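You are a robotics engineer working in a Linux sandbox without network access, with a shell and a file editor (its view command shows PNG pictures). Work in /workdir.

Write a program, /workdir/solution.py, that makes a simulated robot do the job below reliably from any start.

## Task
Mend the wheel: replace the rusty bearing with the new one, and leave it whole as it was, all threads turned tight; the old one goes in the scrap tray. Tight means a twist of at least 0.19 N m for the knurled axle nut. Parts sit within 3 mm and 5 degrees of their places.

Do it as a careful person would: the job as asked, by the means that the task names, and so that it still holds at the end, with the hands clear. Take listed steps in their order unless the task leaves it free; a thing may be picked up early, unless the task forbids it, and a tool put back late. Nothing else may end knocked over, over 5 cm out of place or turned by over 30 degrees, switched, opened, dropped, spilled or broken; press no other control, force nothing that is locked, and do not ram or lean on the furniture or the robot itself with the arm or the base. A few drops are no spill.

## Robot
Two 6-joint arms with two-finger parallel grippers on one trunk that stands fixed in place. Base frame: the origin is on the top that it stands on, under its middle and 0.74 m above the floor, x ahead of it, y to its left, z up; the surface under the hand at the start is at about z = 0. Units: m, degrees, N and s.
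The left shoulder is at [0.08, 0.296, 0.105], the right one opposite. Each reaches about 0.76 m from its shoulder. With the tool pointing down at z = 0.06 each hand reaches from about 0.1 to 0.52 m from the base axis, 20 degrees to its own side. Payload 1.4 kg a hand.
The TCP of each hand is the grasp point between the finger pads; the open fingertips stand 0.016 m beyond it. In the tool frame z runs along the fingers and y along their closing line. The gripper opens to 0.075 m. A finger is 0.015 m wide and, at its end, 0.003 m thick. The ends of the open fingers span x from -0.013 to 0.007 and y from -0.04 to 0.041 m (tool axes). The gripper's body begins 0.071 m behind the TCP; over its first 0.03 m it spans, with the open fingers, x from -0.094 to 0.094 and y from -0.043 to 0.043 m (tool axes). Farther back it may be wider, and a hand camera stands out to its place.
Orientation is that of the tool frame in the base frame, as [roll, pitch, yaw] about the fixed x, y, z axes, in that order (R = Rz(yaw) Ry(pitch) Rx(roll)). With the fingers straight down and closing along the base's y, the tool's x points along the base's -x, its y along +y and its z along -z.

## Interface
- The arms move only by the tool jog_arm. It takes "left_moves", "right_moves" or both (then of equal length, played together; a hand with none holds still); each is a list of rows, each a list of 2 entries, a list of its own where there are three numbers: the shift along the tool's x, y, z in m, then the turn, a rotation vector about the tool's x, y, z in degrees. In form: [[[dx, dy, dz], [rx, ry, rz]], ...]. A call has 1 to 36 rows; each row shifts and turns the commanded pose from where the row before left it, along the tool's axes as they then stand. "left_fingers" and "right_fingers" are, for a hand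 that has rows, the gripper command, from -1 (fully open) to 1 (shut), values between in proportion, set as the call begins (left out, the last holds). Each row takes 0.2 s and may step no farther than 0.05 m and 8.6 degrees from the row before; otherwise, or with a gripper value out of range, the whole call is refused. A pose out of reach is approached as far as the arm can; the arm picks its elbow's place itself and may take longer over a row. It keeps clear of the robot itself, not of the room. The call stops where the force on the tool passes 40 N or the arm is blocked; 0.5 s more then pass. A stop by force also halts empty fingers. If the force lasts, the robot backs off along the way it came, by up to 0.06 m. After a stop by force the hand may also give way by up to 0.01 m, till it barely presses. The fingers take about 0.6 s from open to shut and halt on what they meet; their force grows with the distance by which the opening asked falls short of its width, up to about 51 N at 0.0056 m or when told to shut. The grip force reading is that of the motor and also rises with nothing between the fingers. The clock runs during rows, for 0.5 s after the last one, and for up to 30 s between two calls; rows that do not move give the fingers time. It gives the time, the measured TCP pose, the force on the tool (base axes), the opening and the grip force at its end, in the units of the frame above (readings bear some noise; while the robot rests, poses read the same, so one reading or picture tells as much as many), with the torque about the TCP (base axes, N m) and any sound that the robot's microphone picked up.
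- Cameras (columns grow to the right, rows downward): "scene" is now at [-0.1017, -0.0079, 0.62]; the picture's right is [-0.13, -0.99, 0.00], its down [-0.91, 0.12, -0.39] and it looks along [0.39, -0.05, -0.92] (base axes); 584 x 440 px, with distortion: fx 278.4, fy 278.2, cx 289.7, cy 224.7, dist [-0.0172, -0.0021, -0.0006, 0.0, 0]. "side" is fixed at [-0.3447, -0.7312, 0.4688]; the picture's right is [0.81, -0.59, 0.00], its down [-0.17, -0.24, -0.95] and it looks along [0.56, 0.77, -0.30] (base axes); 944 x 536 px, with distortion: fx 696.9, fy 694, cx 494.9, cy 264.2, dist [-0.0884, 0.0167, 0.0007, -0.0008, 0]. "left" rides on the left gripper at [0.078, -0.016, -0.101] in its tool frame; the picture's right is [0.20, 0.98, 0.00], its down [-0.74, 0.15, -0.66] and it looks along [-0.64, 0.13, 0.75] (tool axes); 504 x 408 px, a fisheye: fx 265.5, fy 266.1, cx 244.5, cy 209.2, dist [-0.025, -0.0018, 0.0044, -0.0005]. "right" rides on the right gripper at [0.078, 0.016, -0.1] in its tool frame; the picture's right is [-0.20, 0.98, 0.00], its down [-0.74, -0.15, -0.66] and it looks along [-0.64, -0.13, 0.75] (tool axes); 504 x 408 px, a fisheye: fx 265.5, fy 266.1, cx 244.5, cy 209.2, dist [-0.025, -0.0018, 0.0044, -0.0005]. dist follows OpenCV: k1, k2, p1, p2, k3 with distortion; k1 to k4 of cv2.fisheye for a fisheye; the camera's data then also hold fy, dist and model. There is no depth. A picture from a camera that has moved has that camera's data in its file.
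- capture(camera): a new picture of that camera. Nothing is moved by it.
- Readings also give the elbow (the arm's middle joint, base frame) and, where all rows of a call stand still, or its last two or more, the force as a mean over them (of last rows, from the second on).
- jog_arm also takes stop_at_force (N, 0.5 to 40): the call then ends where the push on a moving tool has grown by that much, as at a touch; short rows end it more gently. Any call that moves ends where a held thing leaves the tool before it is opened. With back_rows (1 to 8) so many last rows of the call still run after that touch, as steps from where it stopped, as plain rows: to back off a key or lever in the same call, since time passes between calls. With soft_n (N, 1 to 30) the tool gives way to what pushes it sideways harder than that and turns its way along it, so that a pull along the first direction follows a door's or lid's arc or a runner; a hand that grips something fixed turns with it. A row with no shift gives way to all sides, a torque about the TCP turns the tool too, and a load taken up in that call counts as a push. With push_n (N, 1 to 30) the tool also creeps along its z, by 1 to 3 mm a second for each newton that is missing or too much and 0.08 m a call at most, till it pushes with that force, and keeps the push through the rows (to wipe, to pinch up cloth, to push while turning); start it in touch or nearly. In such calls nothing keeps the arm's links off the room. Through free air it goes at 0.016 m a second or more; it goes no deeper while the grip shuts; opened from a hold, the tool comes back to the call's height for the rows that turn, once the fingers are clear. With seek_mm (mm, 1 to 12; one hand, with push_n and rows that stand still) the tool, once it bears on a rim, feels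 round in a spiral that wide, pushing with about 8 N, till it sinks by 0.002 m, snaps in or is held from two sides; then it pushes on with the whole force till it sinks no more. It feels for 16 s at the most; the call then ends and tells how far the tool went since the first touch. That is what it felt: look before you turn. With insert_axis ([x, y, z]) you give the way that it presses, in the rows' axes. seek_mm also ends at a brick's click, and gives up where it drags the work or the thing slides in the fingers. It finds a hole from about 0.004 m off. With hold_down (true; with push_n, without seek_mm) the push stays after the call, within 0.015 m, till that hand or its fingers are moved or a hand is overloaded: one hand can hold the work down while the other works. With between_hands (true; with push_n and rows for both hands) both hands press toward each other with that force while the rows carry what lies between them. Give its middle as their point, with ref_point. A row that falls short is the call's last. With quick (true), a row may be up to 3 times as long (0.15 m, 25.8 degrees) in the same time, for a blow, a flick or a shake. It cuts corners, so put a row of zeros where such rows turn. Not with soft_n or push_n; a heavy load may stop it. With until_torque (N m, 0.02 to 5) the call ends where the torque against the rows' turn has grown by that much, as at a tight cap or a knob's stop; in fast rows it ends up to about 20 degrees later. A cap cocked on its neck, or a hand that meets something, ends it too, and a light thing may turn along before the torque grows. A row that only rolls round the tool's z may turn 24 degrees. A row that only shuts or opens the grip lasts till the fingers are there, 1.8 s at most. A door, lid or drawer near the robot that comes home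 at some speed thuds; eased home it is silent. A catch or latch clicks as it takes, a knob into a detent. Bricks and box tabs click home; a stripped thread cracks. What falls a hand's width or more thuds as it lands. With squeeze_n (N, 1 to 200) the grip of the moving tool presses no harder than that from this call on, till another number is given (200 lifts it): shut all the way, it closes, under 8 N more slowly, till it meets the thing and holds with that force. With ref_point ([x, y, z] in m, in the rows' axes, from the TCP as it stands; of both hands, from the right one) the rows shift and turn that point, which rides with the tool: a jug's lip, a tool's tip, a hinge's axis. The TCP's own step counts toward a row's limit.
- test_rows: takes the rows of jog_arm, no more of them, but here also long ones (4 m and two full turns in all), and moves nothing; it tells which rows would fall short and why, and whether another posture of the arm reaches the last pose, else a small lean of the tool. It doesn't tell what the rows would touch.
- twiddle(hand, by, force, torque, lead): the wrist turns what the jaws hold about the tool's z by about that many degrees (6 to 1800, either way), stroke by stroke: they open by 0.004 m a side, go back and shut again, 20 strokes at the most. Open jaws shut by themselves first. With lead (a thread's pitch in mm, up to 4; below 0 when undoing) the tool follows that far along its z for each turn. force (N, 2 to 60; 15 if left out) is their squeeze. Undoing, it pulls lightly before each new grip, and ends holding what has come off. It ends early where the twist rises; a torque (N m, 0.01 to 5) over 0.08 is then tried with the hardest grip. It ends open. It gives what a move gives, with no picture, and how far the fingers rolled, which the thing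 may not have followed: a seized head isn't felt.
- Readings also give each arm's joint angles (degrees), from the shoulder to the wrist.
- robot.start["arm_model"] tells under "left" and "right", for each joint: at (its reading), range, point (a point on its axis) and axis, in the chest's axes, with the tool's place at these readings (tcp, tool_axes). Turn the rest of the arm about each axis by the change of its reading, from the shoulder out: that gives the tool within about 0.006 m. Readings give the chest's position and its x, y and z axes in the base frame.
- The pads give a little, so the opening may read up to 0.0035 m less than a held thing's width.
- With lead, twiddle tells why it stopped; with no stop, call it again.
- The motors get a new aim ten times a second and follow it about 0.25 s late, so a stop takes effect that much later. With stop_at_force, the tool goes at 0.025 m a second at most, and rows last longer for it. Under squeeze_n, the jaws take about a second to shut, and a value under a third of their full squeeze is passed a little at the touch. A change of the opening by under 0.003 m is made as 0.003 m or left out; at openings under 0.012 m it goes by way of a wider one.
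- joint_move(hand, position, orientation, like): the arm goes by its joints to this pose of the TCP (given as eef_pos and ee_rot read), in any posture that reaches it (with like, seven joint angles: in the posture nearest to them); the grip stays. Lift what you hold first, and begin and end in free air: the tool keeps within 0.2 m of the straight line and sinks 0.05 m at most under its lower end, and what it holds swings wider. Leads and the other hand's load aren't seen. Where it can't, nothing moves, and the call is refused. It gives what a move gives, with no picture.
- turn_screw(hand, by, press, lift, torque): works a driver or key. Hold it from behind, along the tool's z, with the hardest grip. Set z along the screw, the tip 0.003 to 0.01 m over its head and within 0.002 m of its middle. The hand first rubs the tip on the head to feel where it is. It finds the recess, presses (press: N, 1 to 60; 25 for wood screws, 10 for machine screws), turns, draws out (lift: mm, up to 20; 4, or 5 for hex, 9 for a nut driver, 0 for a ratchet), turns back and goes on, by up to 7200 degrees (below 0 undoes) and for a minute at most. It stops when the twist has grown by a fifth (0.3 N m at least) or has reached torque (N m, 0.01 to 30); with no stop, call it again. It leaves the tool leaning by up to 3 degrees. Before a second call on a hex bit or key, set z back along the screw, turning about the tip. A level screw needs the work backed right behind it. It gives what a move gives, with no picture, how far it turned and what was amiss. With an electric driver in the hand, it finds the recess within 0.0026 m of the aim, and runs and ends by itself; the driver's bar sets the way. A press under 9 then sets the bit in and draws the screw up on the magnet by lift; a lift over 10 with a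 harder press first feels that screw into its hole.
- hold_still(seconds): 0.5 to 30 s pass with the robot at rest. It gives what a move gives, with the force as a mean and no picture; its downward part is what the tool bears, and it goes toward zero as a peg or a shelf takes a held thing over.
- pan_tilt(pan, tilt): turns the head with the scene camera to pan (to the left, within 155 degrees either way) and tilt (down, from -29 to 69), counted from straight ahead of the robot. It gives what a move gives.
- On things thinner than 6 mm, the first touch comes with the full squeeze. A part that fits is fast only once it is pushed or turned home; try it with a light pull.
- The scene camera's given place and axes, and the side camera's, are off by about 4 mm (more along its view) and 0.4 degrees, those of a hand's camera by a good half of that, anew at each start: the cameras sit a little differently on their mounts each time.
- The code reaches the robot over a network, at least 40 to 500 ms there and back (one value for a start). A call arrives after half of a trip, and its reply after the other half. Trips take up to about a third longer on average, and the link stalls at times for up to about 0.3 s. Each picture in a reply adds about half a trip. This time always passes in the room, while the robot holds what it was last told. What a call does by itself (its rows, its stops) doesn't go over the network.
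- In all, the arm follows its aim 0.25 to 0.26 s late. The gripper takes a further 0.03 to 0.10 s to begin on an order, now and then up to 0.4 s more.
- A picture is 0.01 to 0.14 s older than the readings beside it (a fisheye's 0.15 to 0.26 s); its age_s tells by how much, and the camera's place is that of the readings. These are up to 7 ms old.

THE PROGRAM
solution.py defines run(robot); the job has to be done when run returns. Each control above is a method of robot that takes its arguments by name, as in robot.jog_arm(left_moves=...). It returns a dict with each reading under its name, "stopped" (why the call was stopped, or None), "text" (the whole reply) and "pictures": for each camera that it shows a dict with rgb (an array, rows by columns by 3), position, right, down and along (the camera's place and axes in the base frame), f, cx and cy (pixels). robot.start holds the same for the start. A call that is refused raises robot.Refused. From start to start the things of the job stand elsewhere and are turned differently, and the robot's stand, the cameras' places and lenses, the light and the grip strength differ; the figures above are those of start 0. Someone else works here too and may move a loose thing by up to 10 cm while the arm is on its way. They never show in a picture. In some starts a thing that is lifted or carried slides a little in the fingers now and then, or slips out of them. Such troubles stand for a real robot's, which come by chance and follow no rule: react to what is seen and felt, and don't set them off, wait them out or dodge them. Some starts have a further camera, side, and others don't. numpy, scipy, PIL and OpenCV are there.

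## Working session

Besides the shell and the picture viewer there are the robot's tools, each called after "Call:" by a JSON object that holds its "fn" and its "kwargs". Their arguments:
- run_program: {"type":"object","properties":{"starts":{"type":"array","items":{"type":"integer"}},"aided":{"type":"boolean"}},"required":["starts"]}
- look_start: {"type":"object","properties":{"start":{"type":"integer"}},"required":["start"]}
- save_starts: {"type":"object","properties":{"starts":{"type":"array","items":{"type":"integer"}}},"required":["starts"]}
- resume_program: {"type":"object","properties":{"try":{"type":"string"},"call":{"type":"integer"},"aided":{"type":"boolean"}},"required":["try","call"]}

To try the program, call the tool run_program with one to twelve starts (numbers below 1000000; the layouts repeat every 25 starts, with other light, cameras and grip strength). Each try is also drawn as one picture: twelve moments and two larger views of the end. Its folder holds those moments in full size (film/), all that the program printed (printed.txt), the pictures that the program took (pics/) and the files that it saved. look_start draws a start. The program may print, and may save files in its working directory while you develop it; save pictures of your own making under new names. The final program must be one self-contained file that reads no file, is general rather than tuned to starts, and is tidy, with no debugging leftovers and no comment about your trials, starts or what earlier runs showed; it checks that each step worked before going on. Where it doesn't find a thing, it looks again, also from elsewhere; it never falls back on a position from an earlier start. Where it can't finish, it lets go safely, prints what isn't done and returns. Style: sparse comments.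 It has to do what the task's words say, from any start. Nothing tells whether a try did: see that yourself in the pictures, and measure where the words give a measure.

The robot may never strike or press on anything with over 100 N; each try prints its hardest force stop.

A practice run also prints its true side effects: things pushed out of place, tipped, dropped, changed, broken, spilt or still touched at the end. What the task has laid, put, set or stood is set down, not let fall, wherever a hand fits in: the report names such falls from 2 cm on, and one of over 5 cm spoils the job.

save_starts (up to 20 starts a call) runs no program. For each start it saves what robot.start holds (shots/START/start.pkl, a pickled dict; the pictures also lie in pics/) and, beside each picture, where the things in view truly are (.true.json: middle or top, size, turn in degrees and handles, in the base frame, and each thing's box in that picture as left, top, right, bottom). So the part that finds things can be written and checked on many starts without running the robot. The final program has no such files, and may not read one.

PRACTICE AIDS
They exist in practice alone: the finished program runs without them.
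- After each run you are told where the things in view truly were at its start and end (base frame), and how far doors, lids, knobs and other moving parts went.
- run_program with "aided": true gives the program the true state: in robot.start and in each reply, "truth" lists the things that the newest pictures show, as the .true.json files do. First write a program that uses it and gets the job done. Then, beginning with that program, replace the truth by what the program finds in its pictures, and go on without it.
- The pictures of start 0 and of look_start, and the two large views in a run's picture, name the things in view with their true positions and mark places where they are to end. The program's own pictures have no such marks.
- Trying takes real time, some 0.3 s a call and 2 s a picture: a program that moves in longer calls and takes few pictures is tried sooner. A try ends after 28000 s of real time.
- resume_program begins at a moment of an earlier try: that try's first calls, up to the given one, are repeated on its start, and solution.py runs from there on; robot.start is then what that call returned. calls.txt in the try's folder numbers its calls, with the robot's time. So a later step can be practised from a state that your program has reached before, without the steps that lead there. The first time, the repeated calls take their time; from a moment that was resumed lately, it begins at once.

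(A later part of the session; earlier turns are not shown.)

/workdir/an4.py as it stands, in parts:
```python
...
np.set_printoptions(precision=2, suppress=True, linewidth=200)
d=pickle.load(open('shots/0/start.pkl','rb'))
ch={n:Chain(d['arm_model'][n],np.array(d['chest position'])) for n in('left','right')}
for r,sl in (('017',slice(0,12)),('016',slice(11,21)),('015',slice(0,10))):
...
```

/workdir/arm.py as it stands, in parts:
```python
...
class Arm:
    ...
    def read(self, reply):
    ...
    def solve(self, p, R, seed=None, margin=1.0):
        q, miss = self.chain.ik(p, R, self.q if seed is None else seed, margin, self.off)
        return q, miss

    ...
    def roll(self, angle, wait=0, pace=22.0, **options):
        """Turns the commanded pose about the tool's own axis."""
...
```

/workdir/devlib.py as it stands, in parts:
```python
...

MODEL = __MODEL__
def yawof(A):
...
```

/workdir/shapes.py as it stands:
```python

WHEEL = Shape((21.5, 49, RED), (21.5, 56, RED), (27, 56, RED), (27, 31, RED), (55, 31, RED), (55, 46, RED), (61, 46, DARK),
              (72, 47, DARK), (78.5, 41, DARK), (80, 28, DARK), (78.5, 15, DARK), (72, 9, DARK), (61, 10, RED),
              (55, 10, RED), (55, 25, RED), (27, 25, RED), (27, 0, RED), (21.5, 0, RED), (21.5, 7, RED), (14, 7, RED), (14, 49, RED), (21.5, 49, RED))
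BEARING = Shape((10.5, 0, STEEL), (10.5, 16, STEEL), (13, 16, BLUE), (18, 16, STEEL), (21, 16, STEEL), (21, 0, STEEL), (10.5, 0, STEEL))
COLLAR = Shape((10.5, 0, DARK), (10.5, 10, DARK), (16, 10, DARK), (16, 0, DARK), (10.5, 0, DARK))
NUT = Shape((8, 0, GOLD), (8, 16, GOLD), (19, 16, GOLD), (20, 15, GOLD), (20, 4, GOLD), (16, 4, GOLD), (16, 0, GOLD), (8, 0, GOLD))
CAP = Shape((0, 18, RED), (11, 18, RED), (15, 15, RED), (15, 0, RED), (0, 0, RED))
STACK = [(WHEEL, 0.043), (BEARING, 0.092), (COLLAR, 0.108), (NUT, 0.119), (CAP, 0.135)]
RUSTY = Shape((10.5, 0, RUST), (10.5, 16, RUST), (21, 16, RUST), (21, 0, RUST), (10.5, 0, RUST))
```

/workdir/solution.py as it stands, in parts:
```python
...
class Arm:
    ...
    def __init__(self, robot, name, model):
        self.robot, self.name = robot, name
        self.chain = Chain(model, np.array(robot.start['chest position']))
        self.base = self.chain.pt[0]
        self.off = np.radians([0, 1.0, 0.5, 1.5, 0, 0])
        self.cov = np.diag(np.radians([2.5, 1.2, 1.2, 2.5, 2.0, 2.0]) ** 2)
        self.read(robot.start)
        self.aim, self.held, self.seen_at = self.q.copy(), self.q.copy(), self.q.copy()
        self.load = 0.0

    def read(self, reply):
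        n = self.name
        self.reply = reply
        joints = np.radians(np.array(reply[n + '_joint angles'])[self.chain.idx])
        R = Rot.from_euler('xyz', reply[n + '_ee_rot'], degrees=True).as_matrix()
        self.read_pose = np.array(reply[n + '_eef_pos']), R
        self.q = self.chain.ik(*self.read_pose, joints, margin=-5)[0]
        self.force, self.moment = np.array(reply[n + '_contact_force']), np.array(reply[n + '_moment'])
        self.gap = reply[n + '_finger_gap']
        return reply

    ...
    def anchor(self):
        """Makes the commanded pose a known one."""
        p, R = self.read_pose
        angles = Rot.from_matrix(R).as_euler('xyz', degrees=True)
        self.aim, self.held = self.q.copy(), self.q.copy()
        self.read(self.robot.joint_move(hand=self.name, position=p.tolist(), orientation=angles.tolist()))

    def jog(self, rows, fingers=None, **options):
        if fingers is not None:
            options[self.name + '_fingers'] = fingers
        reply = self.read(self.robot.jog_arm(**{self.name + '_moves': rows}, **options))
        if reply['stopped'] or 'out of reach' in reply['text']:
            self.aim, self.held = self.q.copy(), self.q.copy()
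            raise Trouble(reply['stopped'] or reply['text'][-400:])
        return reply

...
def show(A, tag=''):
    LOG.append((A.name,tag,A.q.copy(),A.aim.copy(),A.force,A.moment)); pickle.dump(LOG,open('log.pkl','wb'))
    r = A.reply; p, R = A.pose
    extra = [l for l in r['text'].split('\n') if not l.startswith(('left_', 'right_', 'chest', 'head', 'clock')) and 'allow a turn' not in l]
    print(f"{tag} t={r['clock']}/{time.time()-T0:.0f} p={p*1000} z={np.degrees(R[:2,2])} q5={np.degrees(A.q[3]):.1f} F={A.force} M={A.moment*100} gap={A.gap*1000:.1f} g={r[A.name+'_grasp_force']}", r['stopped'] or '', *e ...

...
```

```bash
cd /workdir && mkdir -p old src && cp kin.py vis.py trk.py shapes.py arm.py devlib.py mk.py dv.py old/ && mv e[0-9]*.py an[0-9].py arm_old.py old/ && cat > src/a_geo.py <<'E'
"""Mends the sack truck wheel: strips the axle, swaps the rusty bearing and builds the stack up again."""
import cv2
import numpy as np
from scipy.spatial.transform import Rotation

UP = np.array([0.0, 0.0, 1.0])
LEVEL = np.array([1.0, 1.0, 0.0])
norm = np.linalg.norm


class Trouble(Exception):
    pass


class Slipped(Trouble):
    pass


# Geometry

def unit(v):
    return v / norm(v, axis=-1, keepdims=True)


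def ramp(x, lo, hi):
    return np.clip((x - lo) / (hi - lo), 0, 1)


def rotv(v):
    return Rotation.from_rotvec(v).as_matrix()


def logr(R):
    return Rotation.from_matrix(R).as_rotvec()


def toward(heading):
    return np.array([np.cos(np.radians(heading)), np.sin(np.radians(heading)), 0.0])


def frame(axis):
    x = unit(np.cross([0.0, 1.0, 0.0], axis) if abs(axis[1]) < 0.9 else np.cross(axis, UP))
    return np.column_stack([x, np.cross(axis, x), axis])


def tool(yaw, tilt):
    """Fingers down, the camera facing the heading yaw; tilt swings the fingers toward that heading."""
    return Rotation.from_euler('ZY', [yaw, 180 - tilt], degrees=True).as_matrix()


class Chain:
    def __init__(self, model, chest):
        self.used = [i for i, a in enumerate(model['axis']) if norm(a) > 0.5]
        self.at = np.radians(model['at'])[self.used]
        self.low, self.high = np.radians(model['range'])[self.used].T
        self.points = np.array(model['point'])[self.used] + chest
        self.axes = unit(np.array(model['axis'])[self.used])
        self.skews = [np.cross(np.eye(3), a) for a in self.axes]
        self.tcp = np.array(model['tcp']) + chest
        self.R = Rotation.from_matrix(np.array(model['tool_axes']).T).as_matrix()

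    def forward(self, q):
        R, t, points, axes = np.eye(3), np.zeros(3), [], []
        for p, a, K, d in zip(self.points, self.axes, self.skews, q - self.at):
            points.append(R @ p + t)
            axes.append(R @ a)
            S = np.eye(3) + np.sin(d) * K + (1 - np.cos(d)) * K @ K
            t = t + R @ (p - S @ p)
            R = R @ S
        p = R @ self.tcp + t
        return p, R @ self.R, np.vstack([np.cross(axes, p - points).T, np.transpose(axes)])

    def guess(self, p, R):
        d = p - 0.15 * R[:, 2] - 0.044 * R[:, 0] - self.points[0]
        heading = np.arctan2(d[1], d[0])
        twist = (np.arctan2(-R[0, 1], R[1, 1]) - heading + np.pi) % (2 * np.pi) - np.pi
        return np.r_[heading * np.sign(self.axes[0, 2]), np.radians([10, 105, 55, 90]), twist * np.sign(self.axes[5, 2])]

    def inverse(self, p, R, q):
        """Joint angles near q for a pose, whatever the joints' ranges; None if it is beyond the arm."""
        weight = np.array([1, 1, 1, 0.2, 0.2, 0.2])
        for _ in range(30):
            here, axes, J = self.forward(q)
            e = np.r_[p - here, logr(R @ axes.T)] * weight
            if norm(e) < 1e-5:
                return q
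            J = J * weight[:, None]
            dq = np.linalg.solve(J.T @ J + 1e-4 * np.eye(6), J.T @ e)
            q = q + dq * min(1, 0.4 / np.abs(dq).max())
        return None

    def slack(self, q):
        return -np.inf if q is None else np.degrees(np.minimum(q - self.low, self.high - q).min())


E
cat > src/b_parts.py <<'E'
# The parts

RED, DARK, STEEL, BLUE, GOLD, GREEN, RUST, NONE, OUTSIDE = range(9)


class Shape:
    """A turned part; its outline is given as (radius, height, material of the face that follows) in mm."""

    def __init__(self, *outline):
        points = np.array(outline, float)
        self.a = points[:, :2] / 1000
        self.b = np.roll(self.a, -1, axis=0)
        self.material = points[:, 2].astype(int)
        self.radius, self.height = self.a.max(0)

    def cast(self, o, d):
        (r0, z0), (r1, z1) = self.a.T, self.b.T
        flat = z1 == z0
        k = (r1 - r0) / np.where(flat, 1, z1 - z0)
        dz = np.where(np.abs(d[:, 2:]) < 1e-9, 1e-9, d[:, 2:])
        dd, od, oo = (d[:, :2] ** 2).sum(1, keepdims=True), d[:, :2] @ o[:2, None], o[:2] @ o[:2]
        m = r0 + k * (o[2] - z0)
        A, B, C = dd - (k * dz) ** 2, od - m * k * dz, oo - m * m
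        with np.errstate(invalid='ignore', divide='ignore'):
            root = np.sqrt(B * B - A * C)
            best = np.full(A.shape, np.inf)
            for t in ((-B - root) / A, (-B + root) / A):
                z = o[2] + t * dz
                best = np.where(~flat & (t > 0) & ((z - z0) * (z - z1) <= 0), np.minimum(best, t), best)
            t = (z0 - o[2]) / dz
            r = np.sqrt(oo + 2 * t * od + t * t * dd)
            best = np.where(flat & (t > 0) & ((r - r0) * (r - r1) <= 0), t, best)
        return best.min(1), self.material[best.argmin(1)]

    def contour(self, eye, spacing):
        """Points and tangents of its circles and of its flanks' outlines as seen from eye."""
        P, T = [], []
        for (r0, z0), (r1, z1) in zip(self.a, self.b):
            if r0 > 0:
                a = np.linspace(0, 2 * np.pi, int(np.clip(2 * np.pi * r0 / spacing, 16, 120)), endpoint=False)
                P.append(np.c_[r0 * np.cos(a), r0 * np.sin(a), np.full(len(a), z0)])
                T.append(np.c_[-np.sin(a), np.cos(a), 0 * a])
            if abs(z1 - z0) > 0.002 and r0 > 0:
                c = (r0 + (r1 - r0) / (z1 - z0) * (eye[2] - z0)) / (norm(eye[:2]) + 1e-9)
                for side in (-1, 1) if abs(c) < 1 else ():
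                    a = np.arctan2(eye[1], eye[0]) + side * np.arccos(c)
                    p0, p1 = (np.array([r * np.cos(a), r * np.sin(a), z]) for r, z in ((r0, z0), (r1, z1)))
                    n = int(abs(z1 - z0) / spacing) + 1
                    P.append(p0 + np.outer(np.arange(n) + 0.5, p1 - p0) / n)
                    T.append(np.tile(unit(p1 - p0), (n, 1)))
        return np.vstack(P), np.vstack(T)


class Body:
    """Shapes on one axis, each with the height of its foot."""

    def __init__(self, shapes, foot, axis=UP):
        self.shapes, self.foot, self.axis = shapes, np.array(foot, float), np.array(axis, float)
        self.middle = max((z + 0.75 * s.height for s, z in shapes if s is not AXLE), default=0.0)
        self.spread = np.zeros((5, 5))

    def at(self, z):
        return self.foot + z * self.axis

    @property
    def centre(self):
        return self.at(self.middle)

    @property
    def lean(self):
        return np.degrees(np.arccos(np.clip(self.axis[2], -1, 1)))

    def carried(self, p, R):
        return Body(self.shapes, p + R @ self.foot, R @ self.axis)

    def within(self, p, R):
        return self.carried(-R.T @ p, R.T)

    def cast(self, eye, d):
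        F = frame(self.axis)
        t, m = map(np.array, zip(*(s.cast((eye - self.at(z)) @ F, d @ F) for s, z in self.shapes)))
        return t.min(0), m[t.argmin(0), np.arange(len(d))]

    def contour(self, eye, spacing):
        F = frame(self.axis)
        found = [(*s.contour((eye - self.at(z)) @ F, spacing), z) for s, z in self.shapes]
        return np.vstack([P @ F.T + self.at(z) for P, _, z in found]), np.vstack([T @ F.T for _, T, _ in found])


class Part:
    """seat: height of its foot on the axle; the pads take it at the height grip, where it is so wide."""

    def __init__(self, name, shape, seat, grip, width, weight=0.0):
        self.name, self.shape, self.seat, self.grip, self.width, self.weight = name, shape, seat, grip, width, weight
        self.opening = min(width + 0.026, 0.075)

    def body(self, foot, axis=UP):
        return Body([(self.shape, 0.0)], foot, axis)


AXLE = Shape((0, 143, STEEL), (5, 143, NONE), (5, 128, STEEL), (8, 128, NONE), (8, 119, NONE), (10, 117, NONE),
             (10, 34, NONE), (0, 34, NONE))
STAND = Shape((0, 34, GREEN), (18, 34, GREEN), (18, 8, GREEN), (48, 8, GREEN), (48, 0, GREEN), (0, 0, GREEN))
BEARING = Shape((10.5, 0, NONE), (10.5, 16, STEEL), (13, 16, BLUE), (18, 16, STEEL), (21, 16, NONE), (21, 0, STEEL))
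RUSTY = Part('rusty bearing', Shape((10.5, 0, RUST), (10.5, 16, RUST), (21, 16, RUST), (21, 0, RUST)), 0.034, 0.0085, 0.041)
SPARE = Part('new bearing', BEARING, 0.034, 0.009, 0.041)
WHEEL = Part('wheel', Shape(
    (21.5, 49, RED), (21.5, 56, RED), (27, 56, RED), (27, 31, RED), (55, 31, RED), (55, 46, RED), (61, 46, DARK),
    (72, 47, DARK), (78.5, 41, DARK), (80, 28, DARK), (78.5, 15, DARK), (72, 9, DARK), (61, 10, RED), (55, 10, RED),
    (55, 25, RED), (27, 25, RED), (27, 0, RED), (21.5, 0, RED), (21.5, 7, RED), (14, 7, RED), (14, 49, RED)),
    0.043, 0.043, 0.053, weight=5.2)
OUTER = Part('outer bearing', BEARING, 0.092, 0.0155, 0.041)
COLLAR = Part('collar', Shape((10.5, 0, DARK), (10.5, 10, DARK), (16, 10, DARK), (16, 0, DARK)), 0.108, 0.009, 0.031)
NUT = Part('nut', Shape((8, 0, GOLD), (8, 16, GOLD), (19, 16, GOLD), (20, 15, GOLD), (20, 4, GOLD), (16, 4, GOLD),
                        (16, 0, GOLD)), 0.119, 0.011, 0.039)
CAP = Part('cap', Shape((0, 18, RED), (11, 18, RED), (15, 15, RED), (15, 0, RED), (0, 0, RED)), 0.135, 0.0115, 0.029)
PITCH = 0.0015
TRAY_HALF, TRAY_RIM, TRAY_FLOOR = np.array([0.07, 0.05]), 0.036, 0.004
LEAFLET_HALF, LEAFLET_DEPTH, LEAFLET_TOP, LEAFLET_SLOPE = 0.21, 0.2, 0.265, np.radians(63)


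E
cat > src/c_see.py <<'E'
# Seeing

WOOD = np.array([0.16, -0.2])


def tint(rgb):
    return np.log((rgb[..., ::2] + 6) / (rgb[..., 1:2] + 6))


def balance(colour, true_tint):
    u, v = np.exp(np.clip(true_tint - tint(colour), -0.25, 0.25))
    return np.array([u, 1, v], np.float32)


def materials(rgb):
    """How much each colour is like each material."""
    (u, v), top = np.moveaxis(tint(rgb), -1, 0), rgb.max(-1)
    grey = ramp(u - v, 0.33, 0.15) * ramp(np.abs(u), 0.3, 0.15) * ramp(v - u, 0.45, 0.2)
    return np.stack([
        ramp(u + np.minimum(v, 0), 0.15, 0.45),
        ramp(top, 130, 70) * grey,
        ramp(top, 60, 120) * grey,
        ramp(v - u, 0.1, 0.45),
        ramp(v, -0.4, -0.7) * ramp(u + v, 0.1, -0.2),
        ramp(u, -0.14, -0.3) * ramp(v, 0.2, 0.05),
        ramp(u + v, -0.03, 0.06) * ramp(u, 0.0, 0.06) * ramp(u, 0.65, 0.45),
        0 * u], -1)


class View:
    def __init__(self, pic, gain=1.0):
        self.rgb = cv2.GaussianBlur(np.asarray(pic['rgb'], np.float32) * gain, (0, 0), 0.6)
        self.eye = np.array(pic['position'], float)
        self.R = Rotation.from_matrix(np.column_stack([pic['right'], pic['down'], pic['along']])).as_matrix()
        self.f = np.array([pic['f'], pic.get('fy', pic['f'])])
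        self.c = np.array([pic['cx'], pic['cy']])
        self.k = np.r_[pic.get('dist', []), np.zeros(5)][:5]
        self.fisheye = pic.get('model') == 'fisheye'
        self.hidden = np.zeros(self.rgb.shape[:2], np.uint8)

    def carry(self, p, R):
        self.eye, self.R = p + R @ self.eye, R @ self.R

    def distort(self, x):
        k, r2 = self.k, np.minimum((x ** 2).sum(-1, keepdims=True), 3.0)
        if self.fisheye:
            return x * (1 + r2 * (k[0] + r2 * (k[1] + r2 * (k[2] + r2 * k[3]))))
        p = k[[3, 2]]
        return x * (1 + r2 * (k[0] + r2 * (k[1] + r2 * k[4])) + 2 * (x @ p)[..., None]) + r2 * p

    def project(self, P):
        X = (P - self.eye) @ self.R
        if self.fisheye:
            r = norm(X[..., :2], axis=-1, keepdims=True) + 1e-12
            x = X[..., :2] / r * np.minimum(np.arctan2(r, X[..., 2:]), 1.6)
        else:
            x = X[..., :2] / np.maximum(X[..., 2:], 1e-3)
        return self.distort(x) * self.f + self.c

    def rays(self, uv):
        x = y = (uv - self.c) / self.f
        for _ in range(6):
            x = x + y - self.distort(x)
        t = norm(x, axis=-1, keepdims=True) + 1e-12
        d = np.concatenate([x * np.sin(t) / t, np.cos(t)] if self.fisheye else [x, 1 + 0 * t], -1)
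        return unit(d) @ self.R.T

    def sample(self, uv, image=None):
        u, v = np.moveaxis(uv.astype(np.float32), -1, 0)
        return cv2.remap(self.rgb if image is None else image, u, v, cv2.INTER_LINEAR, borderMode=cv2.BORDER_REPLICATE)

    def usable(self, uv):
        h, w = self.hidden.shape
        ok = (uv > 3).all(-1) & (uv < [w - 4, h - 4]).all(-1)
        if self.fisheye:
            ok &= norm((uv - self.c) / self.f, axis=-1) < 0.95
        ij = np.rint(uv * ok[..., None]).astype(int)
        return ok & (self.hidden[ij[..., 1], ij[..., 0]] == 0)

    def hide(self, P):
        hull = cv2.convexHull(np.rint(self.project(P)).astype(np.int32))
        cv2.fillConvexPoly(self.hidden, hull, 1)
        cv2.polylines(self.hidden, [hull], True, 1, 5)


def level_grid(half, step):
    a = step * np.arange(-int(half / step), int(half / step) + 1)
    return np.stack(np.meshgrid(a, a, [0.0], indexing='ij'), -1)[:, :, 0]


class Plan:
    """A picture redrawn from above, on the level of the point centre."""

    def __init__(self, view, centre, half, step):
        self.points, self.step = centre + level_grid(half, step), step
        uv = view.project(self.points)
        self.rgb, self.seen = view.sample(uv), view.usable(uv).astype(np.float32)
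        self.like = materials(self.rgb)

    def mean(self, values, mask):
        total, count = (cv2.filter2D(np.float32(x), -1, np.float32(mask), borderType=cv2.BORDER_CONSTANT)
                        for x in (values * self.seen, self.seen))
        return total / np.maximum(count, 0.6 * mask.sum())

    def match(self, labels):
        """How well a pattern of materials fits around each point."""
        kinds = np.unique(labels[labels < NONE])
        return np.mean([self.mean(self.like[..., m], labels == m) - self.mean(self.like[..., m], (labels != m) & (labels < OUTSIDE))
                        for m in kinds], axis=0)

    def rounds(self, shape, count=4):
        """The likeliest places of an upright shape, with their scores."""
        grid = level_grid(shape.radius + 0.012, self.step)
        t, labels = shape.cast(10 * UP, unit(grid.reshape(-1, 3) - 10 * UP))
        labels = np.where(np.isfinite(t), labels, NONE).reshape(grid.shape[:2])
        score, found = self.match(np.where(norm(grid, axis=-1) > shape.radius + 0.012, OUTSIDE, labels)), []
        for _ in range(count):
            place = self.points.reshape(-1, 3)[score.argmax()]
            found.append((score.max(), place * LEVEL))
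            score = np.where(norm(self.points - place, axis=-1) < 1.5 * shape.radius, -1, score)
        return found

    def oblong(self, material, half, band, yaws):
        """The best place and yaw of a rectangle; band is the other-coloured margin behind, ahead and at the sides."""
        grid, best = level_grid(norm(half) + 1.5 * max(band), self.step), (-1, None, None)
        for yaw in yaws:
            x, y = grid @ toward(yaw), np.abs(grid @ toward(yaw + 90))
            around = (x > -half[0] - band[0]) & (x < half[0] + band[1]) & (y < half[1] + band[2])
            score = self.match(np.where((np.abs(x) < half[0]) & (y < half[1]), material, np.where(around, NONE, OUTSIDE)))
            if score.max() > best[0]:
                best = score.max(), self.points.reshape(-1, 3)[score.argmax()] * LEVEL, yaw
        return best


def cast(view, bodies, uv):
    d = view.rays(uv)
    t, m = np.full(len(d), np.inf), np.full(len(d), NONE)
    for body in bodies:
        tb, mb = body.cast(view.eye, d)
        m, t = np.where(tb < t, mb, m), np.minimum(t, tb)
    return t, m


def borders(view, body, others):
    """The body's visible borders: points, normals in the picture and the materials on both sides."""
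    P, T = body.contour(view.eye, 3 * norm(body.centre - view.eye) / view.f[0])
    uv = view.project(P)
    n = unit(view.project(P + 1e-4 * T) - uv + 1e-12)[:, ::-1] * [1, -1]
    P, uv, n = (x[view.usable(uv)] for x in (P, uv, n))
    bodies = [body, *others]
    (ta, a), (tb, b) = (cast(view, bodies, uv + s * n) for s in (-0.15, 0.15))
    keep = (a != b) & (np.minimum(ta, tb) > norm(P - view.eye, axis=1) - 0.004)
    P, uv, n, a, b = (x[keep] for x in (P, uv, n, a, b))
    keep = (cast(view, bodies, uv - 2 * n)[1] == a) & (cast(view, bodies, uv + 2 * n)[1] == b)
    return [x[keep] for x in (P, n, a, b)]


def find_steps(view, uv, n, a, b, reach):
    """The offset along each normal to the best step from material a to b, and how clear that is."""
    t = np.arange(-reach - 3, reach + 3.25, 0.5)
    colour = view.sample(uv[:, None] + t[:, None] * n[:, None])
    like, row = materials(colour), np.arange(len(uv))
    side = like[row, :, a] - like[row, :, b]
    k = np.arange(6, len(t) - 6)
    step = sum(side[:, k - s] - side[:, k + s] for s in (2, 3, 4)) / np.where((a == NONE) | (b == NONE), 3, 4.5)[:, None]
    root = np.sqrt(colour + 4)
    change = norm(root[:, 2:] - root[:, :-2], axis=2)
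    best = (np.maximum(step, 0) * np.sqrt(change[:, k - 1]) * (1 - 0.5 * (t[k] / reach) ** 2)).argmax(1)
    profile = colour[row[:, None], k[best, None] + np.arange(-4, 5)]
    jump = profile[:, -1] - profile[:, 0]
    slope = np.maximum((np.diff(profile, axis=1) * jump[:, None]).sum(2), 0) ** 2 + 1e-9
    offset = t[k[best]] + slope @ (np.arange(-3.5, 4) * 0.5) / slope.sum(1)
    return offset, ramp(step[row, best], 0.1, 0.5) * ramp(norm(jump, axis=1), 6, 20)


def track(view, body, others=(), reaches=(12, 6, 3, 2, 2), loose=0.01, lean=4.0):
    """Fits the body's place and axis to the picture; returns the share of its borders that were found."""
    centre0, axis0 = body.centre, body.axis
    F = frame(axis0)[:, :2]
    prior = 1 / np.r_[[loose] * 3, [np.radians(lean)] * 2] ** 2
    TRACKS.append(trace(view, body, others, reaches, loose, lean))  #DEV
    for reach in reaches:
        P, n, a, b = borders(view, body, others)
        if len(P) < 12:
            return 0.0
        uv = view.project(P)
        offset, clear = find_steps(view, uv, n, a, b, reach)
        moves = [*np.eye(3)] + [np.cross(w, P - body.centre) for w in F.T]
        J = np.column_stack([((view.project(P + 1e-5 * m) - uv) * n).sum(1) / 1e-5 for m in moves])
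        drift = np.r_[body.centre - centre0, np.cross(axis0, body.axis) @ F]
        x = np.zeros(5)
        for scale in np.geomspace(reach, max(0.4, reach / 8), 8):
            w = clear / (1 + ((offset - J @ x) / scale) ** 2) ** 2 / max(1, scale) ** 2 * min(1, 100 / len(P))
            information = J.T @ (J * w[:, None]) + np.diag(prior)
            x = np.linalg.solve(information, J.T @ (w * offset) - prior * drift)
        centre = body.centre + x[:3]
        body.axis = unit(rotv(F @ x[3:]) @ body.axis)
        body.foot = centre - body.middle * body.axis
    T = np.eye(5)
    T[3:, 3:] = np.cross(F.T, body.axis).T[:2]
    body.spread = T @ np.linalg.inv(information) @ T.T
    view.last = (P, uv, n, a, b, offset, clear, offset - J @ x)  #DEV
    return float(np.mean(clear * (np.abs(offset - J @ x) < 1.0)))


E
cat > dv.py <<'E'
import pickle,json,sys,glob
for f in ('a_geo','b_parts','c_see'): exec(open(f'/workdir/src/{f}.py').read())
TRACKS=[]; trace=lambda *a:None
from mont import mont
np.set_printoptions(precision=1, suppress=True, linewidth=200)
def loadpic(base):
    base=base.replace('.png','')
    p=json.load(open(base+'.json')); p['rgb']=cv2.imread(base+'.png')[...,::-1].copy(); return p
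def zoom(pic,box,k):
    x0,y0,x1,y1=box
    M=np.array([[k,0,-x0*k],[0,k,-y0*k]],float)
    im=cv2.warpAffine(np.ascontiguousarray(pic['rgb'][...,::-1]),M,(int((x1-x0)*k),int((y1-y0)*k)),flags=cv2.INTER_CUBIC)
    def dots(uv,col=(0,255,0),r=1):
        for u in (np.asarray(uv).reshape(-1,2)-[x0,y0])*k:
            if np.all(np.abs(u)<1e4): cv2.circle(im,(int(round(u[0]*4)),int(round(u[1]*4))),int(r*4),col,-1,cv2.LINE_AA,2)
    return im,dots
def overlay(pic,v,size=380,pad=12):
    (P,uv,n,a,b,off,clear,res)=v.last
    c=(uv.min(0)+uv.max(0))/2; h=(uv.max(0)-uv.min(0)).max()/2+pad
    im,dots=zoom(pic,(*(c-h),*(c+h)),size/(2*h))
    fit=uv+n*(off-res)[:,None]; good=(clear>0.3)&(np.abs(res)<1)
    dots(fit[good],(0,255,0)); dots(fit[~good],(255,0,255))
    return im
def rpy(a): return Rotation.from_euler('xyz',a,degrees=True).as_matrix()
def things(s):
    T={}
    for f in glob.glob(f'/workdir/shots/{s}/pics/*.true.json'):
        for t in json.load(open(f))['things']:
            if 'centre' in t: T[t['name']+('0' if t['name']=='bearing' and t['centre'][2]<0.05 else '')]=t
    return T
E
cat > t_survey.py <<'E'
from dv import *
import time
for s in range(40):
    d=pickle.load(open(f'shots/{s}/start.pkl','rb')); p=d['pictures']['scene']; T=things(s); t0=time.time()
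    v=View(p); pl=Plan(v,np.array([0.2,0,0]),0.3,0.01); v=View(p,balance(np.median(pl.rgb[pl.seen>0],axis=0),WOOD))
    C=np.array([0.22,0,0])
    w=Plan(v,C+0.09*UP,0.4,0.002).rounds(WHEEL.shape,2)
    b=Plan(v,C+0.014*UP,0.45,0.002).rounds(BEARING,3)
    t=Plan(v,C+0.02*UP,0.5,0.004).oblong(GOLD,TRAY_HALF,(0.02,)*3,range(0,180,10))
    l=Plan(v,C+[0.1,0,0],0.5,0.005).oblong(STEEL,(0.015,LEAFLET_HALF),(0.03,0,0.03),range(-40,41,2))
    L=T['leaflet']; edge=np.array(L['centre'])*LEVEL-0.0965*toward(L['yaw']+90)
    e=lambda a,n:((a-T[n]['centre'])[:2]*1000)
    print(s,'W %.2f/%.2f'%(w[0][0],w[1][0]),e(w[0][1],'sack truck wheel'),'B %.2f/%.2f'%(b[0][0],b[1][0]),e(b[0][1],'bearing0'),'T %.2f'%t[0],e(t[1],'scrap tray'),t[2],'L %.2f'%l[0],((l[1]-0.015*toward(l[2])-edge)@np.c_[toward(l[2]),toward(l[2]+90)])*1000,l[2]-L['yaw']-90,'%.1fs'%(time.time()-t0))
E
python3 t_survey.py
```

```text
0 W 0.75/0.18 [ 1. 10.] B 0.62/0.18 [3. 9.] T 0.67 [16.  8.] 80 L 0.97 [-507.6  213.5] -3.0 0.8s
1 W 0.76/0.16 [-3.  2.] B 0.60/0.18 [-2.  1.] T 0.69 [ 4. -4.] 90 L 0.97 [-532.4 -310.5] -12.0 0.8s
2 W 0.79/0.15 [3. 4.] B 0.65/0.17 [7. 6.] T 0.77 [12.  4.] 90 L 0.98 [-539.7 -232.1] -7.0 0.8s
3 W 0.73/0.18 [-3.  2.] B 0.64/0.18 [1. 1.] T 0.65 [ 8. -2.] 80 L 0.99 [-522.1  200.5] -9.0 0.8s
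4 W 0.79/0.17 [-9.  0.] B 0.66/0.16 [-6.  0.] T 0.74 [-4.  0.] 90 L 0.96 [-548.2 -255.8] -11.0 0.8s
5 W 0.78/0.16 [-3.  0.] B 0.68/0.18 [-1.  0.] T 0.72 [ 4. -4.] 90 L 0.93 [-458.9  112.6] 5.0 0.8s
6 W 0.78/0.17 [1. 0.] B 0.61/0.17 [5. 0.] T 0.71 [ 8. -4.] 90 L 0.98 [-571.1  244.1] 0.0 0.8s
7 W 0.75/0.16 [-5.  2.] B 0.55/0.15 [0. 1.] T 0.71 [ 8. -2.] 90 L 0.97 [-562.2  196.1] -11.0 0.8s
8 W 0.76/0.16 [-1.  8.] B 0.64/0.18 [2. 4.] T 0.67 [12.  0.] 80 L 0.95 [-557.6 -309.2] 4.0 0.8s
9 W 0.75/0.17 [-3. -2.] B 0.59/0.17 [ 1. -2.] T 0.71 [ 8. -4.] 90 L 0.97 [-545.3  200.6] -10.0 0.8s
10 W 0.77/0.19 [-3.  0.] B 0.66/0.17 [ 0. -1.] T 0.67 [16. -8.] 90 L 0.97 [-583.7  340.2] -7.0 0.8s
11 W 0.74/0.16 [-3.  6.] B 0.60/0.17 [3. 5.] T 0.66 [12.  0.] 80 L 0.97 [-537.7  182.9] 5.0 0.8s
12 W 0.77/0.17 [-7. -4.] B 0.62/0.16 [-4. -2.] T 0.73 [ 4. -6.] 90 L 0.99 [-551.5  104.9] -8.0 0.8s
13 W 0.78/0.16 [-1.  8.] B 0.70/0.19 [2. 6.] T 0.71 [12. 16.] 100 L 0.98 [-544.   227.3] 17.0 0.8s
14 W 0.74/0.17 [-3.  0.] B 0.53/0.15 [ 2. -2.] T 0.68 [ 8. -4.] 90 L 1.00 [-618.7  268.3] -9.0 0.8s
15 W 0.74/0.18 [ 1. -4.] B 0.60/0.17 [ 5. -5.] T 0.69 [ 12. -12.] 90 L 0.97 [-581.5 -225. ] 0.0 0.8s
16 W 0.75/0.16 [1. 0.] B 0.64/0.18 [ 2. -1.] T 0.67 [10. -6.] 90 L 0.98 [-517.8  165.3] -6.0 0.8s
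17 W 0.75/0.15 [-3. -2.] B 0.41/0.15 [-1. -5.] T 0.64 [ 12. -12.] 90 L 0.95 [-538.1 -129.4] -9.0 0.8s
18 W 0.72/0.18 [-1.  2.] B 0.58/0.16 [ 4. -1.] T 0.65 [16. -2.] 80 L 0.99 [-475.1  193.7] -3.0 0.8s
19 W 0.78/0.16 [-5.  0.] B 0.65/0.17 [-2.  2.] T 0.77 [0. 2.] 90 L 0.97 [-502.1  147.3] 5.0 0.8s
20 W 0.76/0.16 [-1. -2.] B 0.61/0.16 [ 2. -2.] T 0.67 [ 8. -8.] 90 L 0.97 [-568.9  198.9] -7.0 0.8s
21 W 0.75/0.19 [-9. -2.] B 0.70/0.20 [-4. -2.] T 0.69 [ 0. -6.] 90 L 0.99 [-551.8  109.5] -13.0 0.9s
22 W 0.73/0.17 [1. 4.] B 0.60/0.17 [4. 1.] T 0.70 [12. -2.] 90 L 0.99 [-552.2  135.4] 4.0 0.8s
23 W 0.73/0.17 [-3. -2.] B 0.60/0.16 [ 1. -1.] T 0.69 [ 4. -8.] 90 L 0.97 [-598.2  377.2] -4.0 0.8s
24 W 0.77/0.16 [-3. -2.] B 0.68/0.17 [-1. -1.] T 0.72 [ 4. -4.] 90 L 0.94 [-526.1 -307.4] 8.0 0.8s
25 W 0.78/0.18 [-1.  8.] B 0.65/0.14 [5. 7.] T 0.69 [8. 8.] 90 L 0.94 [-506.7  214.5] -3.0 0.8s
26 W 0.80/0.16 [-5.  0.] B 0.72/0.17 [-2.  1.] T 0.72 [ 4. -4.] 90 L 0.85 [-1.8  5.5] 0.0 0.8s
27 W 0.77/0.15 [3. 2.] B 0.64/0.17 [7. 0.] T 0.65 [20. -4.] 80 L 0.97 [-582.4  306.2] -7.0 0.8s
28 W 0.75/0.18 [-1.  6.] B 0.62/0.17 [3. 3.] T 0.63 [12. -2.] 80 L 0.98 [-465.3 -373.7] -11.0 0.8s
29 W 0.77/0.16 [ 1. -2.] B 0.63/0.17 [ 4. -4.] T 0.67 [12. -8.] 80 L 0.97 [-544.  -289.3] -13.0 0.8s
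30 W 0.77/0.16 [1. 2.] B 0.67/0.17 [7. 2.] T 0.70 [12.  0.] 90 L 0.97 [-496.5  164.4] 1.0 0.8s
31 W 0.75/0.17 [-3. -2.] B 0.59/0.17 [-1. -2.] T 0.70 [ 8. -8.] 90 L 1.00 [-576.2  194.7] -2.0 0.8s
32 W 0.76/0.17 [-1.  6.] B 0.65/0.15 [2. 5.] T 0.74 [8. 2.] 90 L 0.97 [-562.2  196.1] -11.0 0.8s
33 W 0.77/0.16 [ 1. -2.] B 0.61/0.17 [ 6. -8.] T 0.62 [ 24. -16.] 90 L 1.00 [-587.4  154.9] 0.0 0.8s
34 W 0.78/0.16 [1. 6.] B 0.65/0.15 [3. 8.] T 0.74 [8. 4.] 90 L 0.92 [-438.9 -417.9] -16.0 0.8s
35 W 0.72/0.17 [3. 0.] B 0.60/0.16 [ 6. -3.] T 0.61 [ 20. -12.] 80 L 0.97 [-583.7  340.2] -7.0 0.8s
36 W 0.78/0.16 [3. 6.] B 0.68/0.18 [7. 5.] T 0.67 [16.  0.] 80 L 0.97 [-528.7 -331.1] 9.0 0.8s
37 W 0.73/0.16 [3. 4.] B 0.56/0.15 [10.  2.] T 0.66 [24. -6.] 90 L 0.97 [-550.6  168.4] -6.0 0.8s
38 W 0.74/0.16 [3. 4.] B 0.65/0.19 [6. 2.] T 0.70 [20.  8.] 90 L 1.00 [-559.1  194.8] 13.0 0.8s
39 W 0.71/0.17 [-3.  4.] B 0.54/0.17 [0. 4.] T 0.69 [4. 0.] 90 L 0.98 [-612.1  319. ] -7.0 0.8s
```

```bash
cd /workdir && sed -i 's/C+0.02\*UP,0.5,0.004/C+0.034*UP,0.5,0.004/; s/C+\[0.1,0,0\],0.5,0.005/np.array([0.66,0,0]),0.5,0.005/; s/range(0,180,10)/range(0,180,6)/' t_survey.py && python3 t_survey.py | cut -d'T' -f2 | paste - - 
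```

```text
 0.75 [ 4. 12.] 90 L 0.86 [3.5 7.3] 1.0 1.0s	 0.76 [-4.  4.] 90 L 0.86 [ 1.4 -5.2] 0.0 0.9s
 0.83 [ 4. 12.] 90 L 0.85 [1. 9.] 1.0 0.9s	 0.71 [0. 2.] 90 L 0.85 [ 3.1 -0.9] -1.0 0.9s
 0.80 [-8.  4.] 90 L 0.86 [-9.  -0.8] 1.0 0.9s	 0.79 [-4.  4.] 90 L 0.82 [-3.7 -1.6] 1.0 0.9s
 0.77 [0. 0.] 90 L 0.86 [ 2.8 -6.5] 0.0 0.9s	 0.77 [-4.  6.] 90 L 0.84 [-1.1  6.9] 1.0 0.9s
 0.73 [0. 4.] 90 L 0.88 [ 5.3 17.1] 0.0 0.9s	 0.78 [0. 0.] 90 L 0.86 [-4.9  1. ] 0.0 1.0s
 0.74 [0. 0.] 90 L 0.84 [1.6 2.9] 1.0 0.9s	 0.72 [0. 4.] 90 L 0.83 [ 4.2 16.7] 1.0 0.9s
 0.79 [-4. -2.] 90 L 0.84 [-7.4  5.1] 0.0 0.9s	 0.76 [ 8. 20.] 90 L 0.84 [-3.2  9.7] 1.0 1.0s
 0.75 [0. 0.] 90 L 0.88 [-0.5 -0.8] 1.0 0.9s	 0.76 [ 0. -4.] 90 L 0.95 [3.5 0. ] 0.0 0.9s
 0.74 [ 2. -2.] 90 L 0.83 [ 7.7 -8.9] 0.0 0.9s	 0.71 [ 0. -4.] 90 L 0.87 [ -2.3 -14. ] 1.0 0.9s
 0.72 [4. 2.] 90 L 0.71 [-0.5  0.3] 1.0 0.9s	 0.82 [-4.  6.] 90 L 0.83 [-5.9  2.2] 1.0 1.0s
 0.74 [0. 0.] 90 L 0.86 [6.4 1.3] -1.0 0.9s	 0.75 [-8.  2.] 90 L 0.85 [-4.4  5.7] -1.0 0.9s
 0.77 [4. 2.] 90 L 0.87 [ 6.6 15.7] 0.0 0.9s	 0.76 [ 0. -4.] 90 L 0.92 [-0.5 -3. ] 0.0 0.9s
 0.79 [-4.  0.] 90 L 0.84 [-0.6  6.5] 0.0 0.9s	 0.76 [ 4. 12.] 90 L 0.79 [-0.5 18.3] 1.0 0.9s
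 0.78 [-4.  4.] 90 L 0.85 [-1.8  5.5] 0.0 0.9s	 0.72 [8. 0.] 90 L 0.87 [11.   8.3] 1.0 0.9s
 0.70 [0. 6.] 90 L 0.86 [ 4.5 19.1] -1.0 0.9s	 0.73 [ 4. -4.] 90 L 0.87 [ 4.4 -9.3] 1.0 0.9s
 0.77 [4. 4.] 90 L 0.82 [ 1.3 -1.3] 1.0 0.8s	 0.77 [-4.  0.] 90 L 0.88 [-2.2 -6.9] 0.0 0.9s
 0.80 [0. 6.] 90 L 0.87 [3.1 1.2] 1.0 0.9s	 0.68 [ 12. -12.] 84 L 0.84 [ 8.  -8.7] 0.0 0.9s
 0.80 [ 0. 12.] 90 L 0.85 [ 1.2 10.5] 0.0 0.9s	 0.68 [12. -8.] 84 L 0.86 [11.7  8.1] -1.0 0.9s
 0.74 [4. 8.] 90 L 0.83 [ 9.1 17.4] 1.0 0.8s	 0.73 [8. 2.] 90 L 0.85 [12.6  4.4] 0.0 0.8s
 0.74 [ 8. 12.] 90 L 0.84 [ 4.2 18.2] -1.0 0.8s	 0.76 [-4.  4.] 90 L 0.92 [-0.5  9.7] -1.0 0.8s
```

```bash
cd /workdir && cat > src/d_arm.py <<'E'
# The arms

STILL = [[0, 0, 0], [0, 0, 0]]
WIDEST = 0.075
STIFFNESS = np.array([80.0, 80, 80, 40, 10, 10])
LAG = np.array([0, 0, 0, 0.5, 0.5, 0.5])
PAD = np.array([-0.002, 0, 0.01])
# The hand in tool axes, in mm; a finger's y counts from its inner face.
FINGER = np.array([(5, 0, 16), (5, 3, 16), (-4.4, 0, 16), (-4.4, 3, 16), (7, 0, -11), (7, 7, -11), (-28, 0, -11),
                   (-28, 7, -11), (7, 16, -32), (-46, 0, -32), (-46, 16, -32), (7, 25, -54), (-64, 25, -54),
                   (7, 0, -71), (7, 25, -71), (-79, 0, -71), (-79, 25, -71)]) / 1000
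FINGERTIP = np.array([(6.9, 5.4, -6), (4.9, 3, 16), (4.9, 0, 16), (-4.4, 0, 16), (-18.2, 0, 0)]) / 1000
RAIL = np.array([(7, y, z) for y in (-50, 50) for z in (-64, -110)]) / 1000
HAND_BALLS = np.array([(*(34 * toward(a) + [-44, 0, -88]), 18) for a in range(0, 360, 45)]
                      + [(-44, 0, z, 45) for z in (-130, -180, -230)] + [(75, 0, -112, 32), (30, 0, -125, 20)]) / 1000


def pinch(part, tilt):
    """The part in tool axes, as a hand with that tilt should hold it."""
    axis = tool(0, tilt).T @ UP
    return part.body(PAD - part.grip * axis, axis)


def stand(hold, foot, R):
    """The tool pose near R that stands what is held upright on foot."""
    R = rotv(np.cross(R @ hold.axis, UP)) @ R
    return foot - R @ hold.foot, R


def eased(length, step):
    """Shares of a way, row by row, with a soft start and end."""
    n = int(np.ceil(length / step - 1e-6))
    paces = np.array([0.5] + [1] * (n - 1) + [0.4, 0.1] if n > 1 else [1])
    return np.cumsum(paces) / paces.sum()


def on_finger(points, gap, side):
    return (points + [0, gap / 2, 0]) * [1, side, 1]


class Arm:
    """Poses are true ones: they come from the read joints plus offsets that the hand camera learns, site by site."""

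    def __init__(self, robot, name):
        self.robot, self.name = robot, name
        self.chain = Chain(robot.start['arm_model'][name], np.array(robot.start['chest position']))
        self.base = self.chain.points[0] * LEVEL
        self.offset = np.radians([0, 0.5, 0.5, 1.0, 0, 0])
        self.spread = np.diag(np.radians([2.5, 1.2, 1.2, 2.5, 2.0, 2.0]) ** 2)
        self.site, self.sites = 'axle', {}
        self.friction = np.radians([[0.35, 0.7, 0.65, 0.6, 0.55, 0.46], [0.43, 1.0, 1.0, 0.5, 0.64, 0.54]])
        self.gain, self.camera_shift = 1.0, np.zeros(3)
        self.part = self.hold = None
        self.load, self.heard = 0.0, ''
        self.read(robot.start)
        self.aim = self.lead = self.learnt_at = self.q

    def read(self, reply):
        value = {key[len(self.name) + 1:]: np.array(v) for key, v in reply.items() if key.startswith(self.name + '_')}
        self.reading = value['eef_pos'], Rotation.from_euler('xyz', value['ee_rot'], degrees=True).as_matrix()
        self.q = self.chain.inverse(*self.reading, np.radians(value['joint angles'])[self.chain.used])
        self.gap, self.twist = float(value['finger_gap']), value['moment'][2]
        self.heard += ' '.join(line for line in reply.get('text', '').split('\n') if 'heard' in line)
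        self.reply = reply  #DEV

    @property
    def pose(self):
        return self.chain.forward(self.q + self.offset)[:2]

    @property
    def held(self):
        return self.hold.carried(*self.pose)

    def heading(self, p):
        return np.degrees(np.arctan2(p[1] - self.base[1], p[0] - self.base[0]))

    def perch(self, heading, radius=0.21):
        return self.base + radius * toward(heading) + 0.213 * UP, tool(heading, 14)

    def solve(self, pose, near=None):
        q = self.chain.inverse(*pose, self.chain.guess(*pose) if near is None else near + self.offset)
        return None if q is None else q - self.offset

    def slack(self, *poses):
        return min(self.chain.slack(self.solve(pose)) for pose in poses)

    def balls(self, pose, gap=None):
        """The hand, and what it holds unless a gap is given, as balls (x, y, z, radius)."""
        fingers = np.vstack([on_finger(FINGER, gap or self.gap, side) for side in (-1, 1)])
        balls = [HAND_BALLS, np.c_[fingers, np.full(len(fingers), 0.001)]]
        if self.part and not gap:
            r = self.part.shape.height / 2
            ring = np.array([toward(a) for a in range(0, 360, 30)]) @ frame(self.hold.axis).T
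            balls.append(np.c_[self.hold.at(r) + ring * (self.part.shape.radius - 0.8 * r), np.full(len(ring), r)])
        balls = np.vstack(balls)
        return np.c_[pose[0] + balls[:, :3] @ pose[1].T, balls[:, 3]]

    def anchor(self):
        """Makes the commanded pose a known one."""
        p, R = self.reading
        self.aim = self.lead = self.q
        angles = Rotation.from_matrix(R).as_euler('xyz', degrees=True)
        self.read(self.robot.joint_move(hand=self.name, position=p.tolist(), orientation=angles.tolist()))

    def jog(self, rows, opening=None, **options):
        """Returns whether the rows ran out, rather than ending on the torque asked for."""
        if opening is not None:
            options[self.name + '_fingers'] = float(np.clip(1 - 2 * opening / WIDEST, -1, 1))
        reply = self.robot.jog_arm(**{self.name + '_moves': rows}, **options)
        self.read(reply)
        stop = reply['stopped'] or ''
        note(self, reply)  #DEV
        if stop or 'out of reach' in reply['text']:
            self.aim = self.lead = self.q
        if self.part and self.gap < self.part.width - 0.008:
            raise Slipped(f'the {self.part.name} slipped out')
        if (stop and 'torque grew' not in stop) or 'out of reach' in reply['text']:
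            raise Trouble(stop or f'the {self.name} arm fell short')
        return not stop

    def fingers(self, opening):
        self.jog([STILL] * 2, opening)

    def rows_to(self, aim, scale):
        (p0, R0), (p, R) = self.chain.forward(self.aim)[:2], self.chain.forward(aim)[:2]
        shift, turn = R0.T @ (p - p0), np.degrees(logr(R0.T @ R))
        if norm(shift) > 0.049 * scale or norm(turn) > 8.5 * scale:
            return self.rows_to((self.aim + aim) / 2, scale) + self.rows_to(aim, scale)
        self.aim = aim
        return [[shift.tolist(), turn.tolist()]]

    def drive(self, path, push=0.0, free=False, **options):
        """Follows joint positions; the aims lead by the joints' friction, lag and sag. Free moves teach the friction."""
        if any(self.chain.slack(q) < -4 for q in path):
            raise Trouble(f'the {self.name} arm cannot reach that far')
        rows, last, way = [], self.q, np.zeros(6)
        for q in [*path, path[-1]]:
            step = q - last
            moving = np.abs(step) > np.radians(0.025)
            way = np.where(moving, step + way * (way * step > 0), way)
            last = np.where(moving, q, last)
            self.lead = np.where(moving, q + np.where(step > 0, self.friction[0], -self.friction[1]), self.lead)
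            sag = self.chain.forward(q)[2][2] * (self.load - push) / STIFFNESS
            aim = np.clip(self.lead + sag + LAG * step, self.chain.low + 0.003, self.chain.high - 0.003)
            rows += self.rows_to(aim, 3 if options.get('quick') else 1)
        rows.append(STILL)
        finished = all(self.jog(rows[i:i + 36], **options) for i in range(0, len(rows), 36))
        if free and not self.load:
            short = np.clip(path[-1] - self.q, -0.01, 0.01) * 0.25
            self.friction = np.clip(self.friction + [short * (way > 0.01), -short * (way < -0.01)], 0.003, 0.028)
        return finished

    def follow(self, poses, **options):
        path = [self.q]
        for pose in poses:
            path.append(self.solve(pose, path[-1]))
            if path[-1] is None:
                raise Trouble(f'the {self.name} arm cannot reach that far')
        return self.drive(path[1:], **options)

    def move(self, pose, step=0.015, **options):
        (p0, R0), (p, R) = self.pose, pose
        turn = logr(R0.T @ R)
        shares = eased(max(norm(p - p0) / step, np.degrees(norm(turn)) / 4), 1)
        return self.follow([(p0 + s * (p - p0), R0 @ rotv(s * turn)) for s in shares], **options)

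    def rise(self, height, **options):
        """Goes straight up, as far toward that height of the TCP as the arm reaches."""
        p, R = self.pose
        for z in np.arange(height, p[2], -0.01):
            if self.chain.slack(self.solve((p * LEVEL + z * UP, R), self.q)) > 1:
                return self.move((p * LEVEL + z * UP, R), **options)

    def let_go(self, opening):
        self.part = self.hold = None
        self.load, self.lead = 0.0, self.q
        self.jog(self.rows_to(self.q, 1))
        self.fingers(opening)

    def hand_view(self, pic):
        """The picture with its camera in tool axes."""
        view, (p, R) = View(pic, self.gain), self.reading
        view.carry(self.camera_shift - R.T @ p, R.T)
        return view

    def glance(self):
        return self.hand_view(self.robot.capture(camera=self.name)['pictures'][self.name])

    def look(self):
        view = self.glance()
        for side in (-1, 1):
            finger = on_finger(FINGER, self.gap, side)
            view.hide(finger[:8])
            view.hide(finger[4:])
        view.hide(RAIL)
        view.carry(*self.pose)
        return view

    def check_camera(self, views):
        """Learns from the open grey fingers where the camera really sits, and its colour cast."""
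        view, steps = views[-1], np.arange(-13, 13.1, 0.25)
        shifts = np.stack(np.meshgrid(steps, steps), -1).reshape(-1, 2)
        glow = np.mean([np.log(np.maximum(v.rgb[..., 0] - 0.5 * v.rgb[..., 2], 0) + 15) for v in views], axis=0)
        found, slopes, backs = [], [], []
        for side in (-1, 1):
            corners, counts = on_finger(FINGERTIP, self.gap, side), (14, 3, 4, 12)
            T = np.repeat(np.diff(corners, axis=0), counts, axis=0)
            P = np.repeat(corners[:-1], counts, axis=0) + T * np.concatenate([(np.arange(n) + 0.5) / n for n in counts])[:, None]
            uv = view.project(P)
            n = unit(view.project(P + 0.01 * T) - uv)[:, ::-1] * [-side, side]
            outside, inside = (view.sample(uv + shifts[:, None] + s * n, glow) for s in (1, -1))
            found.append(shifts[np.clip(outside - inside, -0.3, 0.5).mean(1).argmax()])
            tip = on_finger(np.array([0.004, 0.001, 0.01]), self.gap, side)
            slopes.append((view.project(tip + 1e-5 * np.eye(3)) - view.project(tip)).T / 1e-5)
            backs += [on_finger(np.array([0.007, y, z]), self.gap, side) for y in (0.008, 0.014) for z in (-0.04, -0.05, -0.06)]
        J, found = np.vstack(slopes), np.concatenate(found)
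        shift = np.linalg.lstsq(J, found, rcond=None)[0]
        log(self.name, 'camera', shift * 1000, 'res %.2f' % np.abs(J @ shift - found).max())  #DEV
        if np.abs(J @ shift - found).max() < 1.5:
            self.camera_shift = -shift
        greys = [v.sample(view.project(np.array([backs])))[0] for v in views]
        self.gain = balance(np.median(np.vstack(greys), axis=0), 0.0)

    def work_at(self, site):
        if site != self.site:
            self.sites[self.site] = self.offset, self.spread, self.learnt_at
            self.offset, self.spread, self.learnt_at = self.sites.get(site, self.sites[self.site])
            self.site = site

    def learn(self, seen, known, play=0.0002):
        """Shifts the offsets so that what was seen lies where it is known to be, within play; returns it in that place."""
        gone = np.degrees(np.abs(self.q - self.learnt_at))
        spread = self.spread + np.diag(np.radians(0.05 + 0.1 * np.tanh(gone) + 0.008 * gone.max()) ** 2)
        noise = seen.spread + np.diag(np.square([play, play, 0.0002, 0.003, 0.003]))
        seen, start = seen.within(*self.pose), self.offset
        for _ in range(3):
            p, R, J = self.chain.forward(self.q + self.offset)
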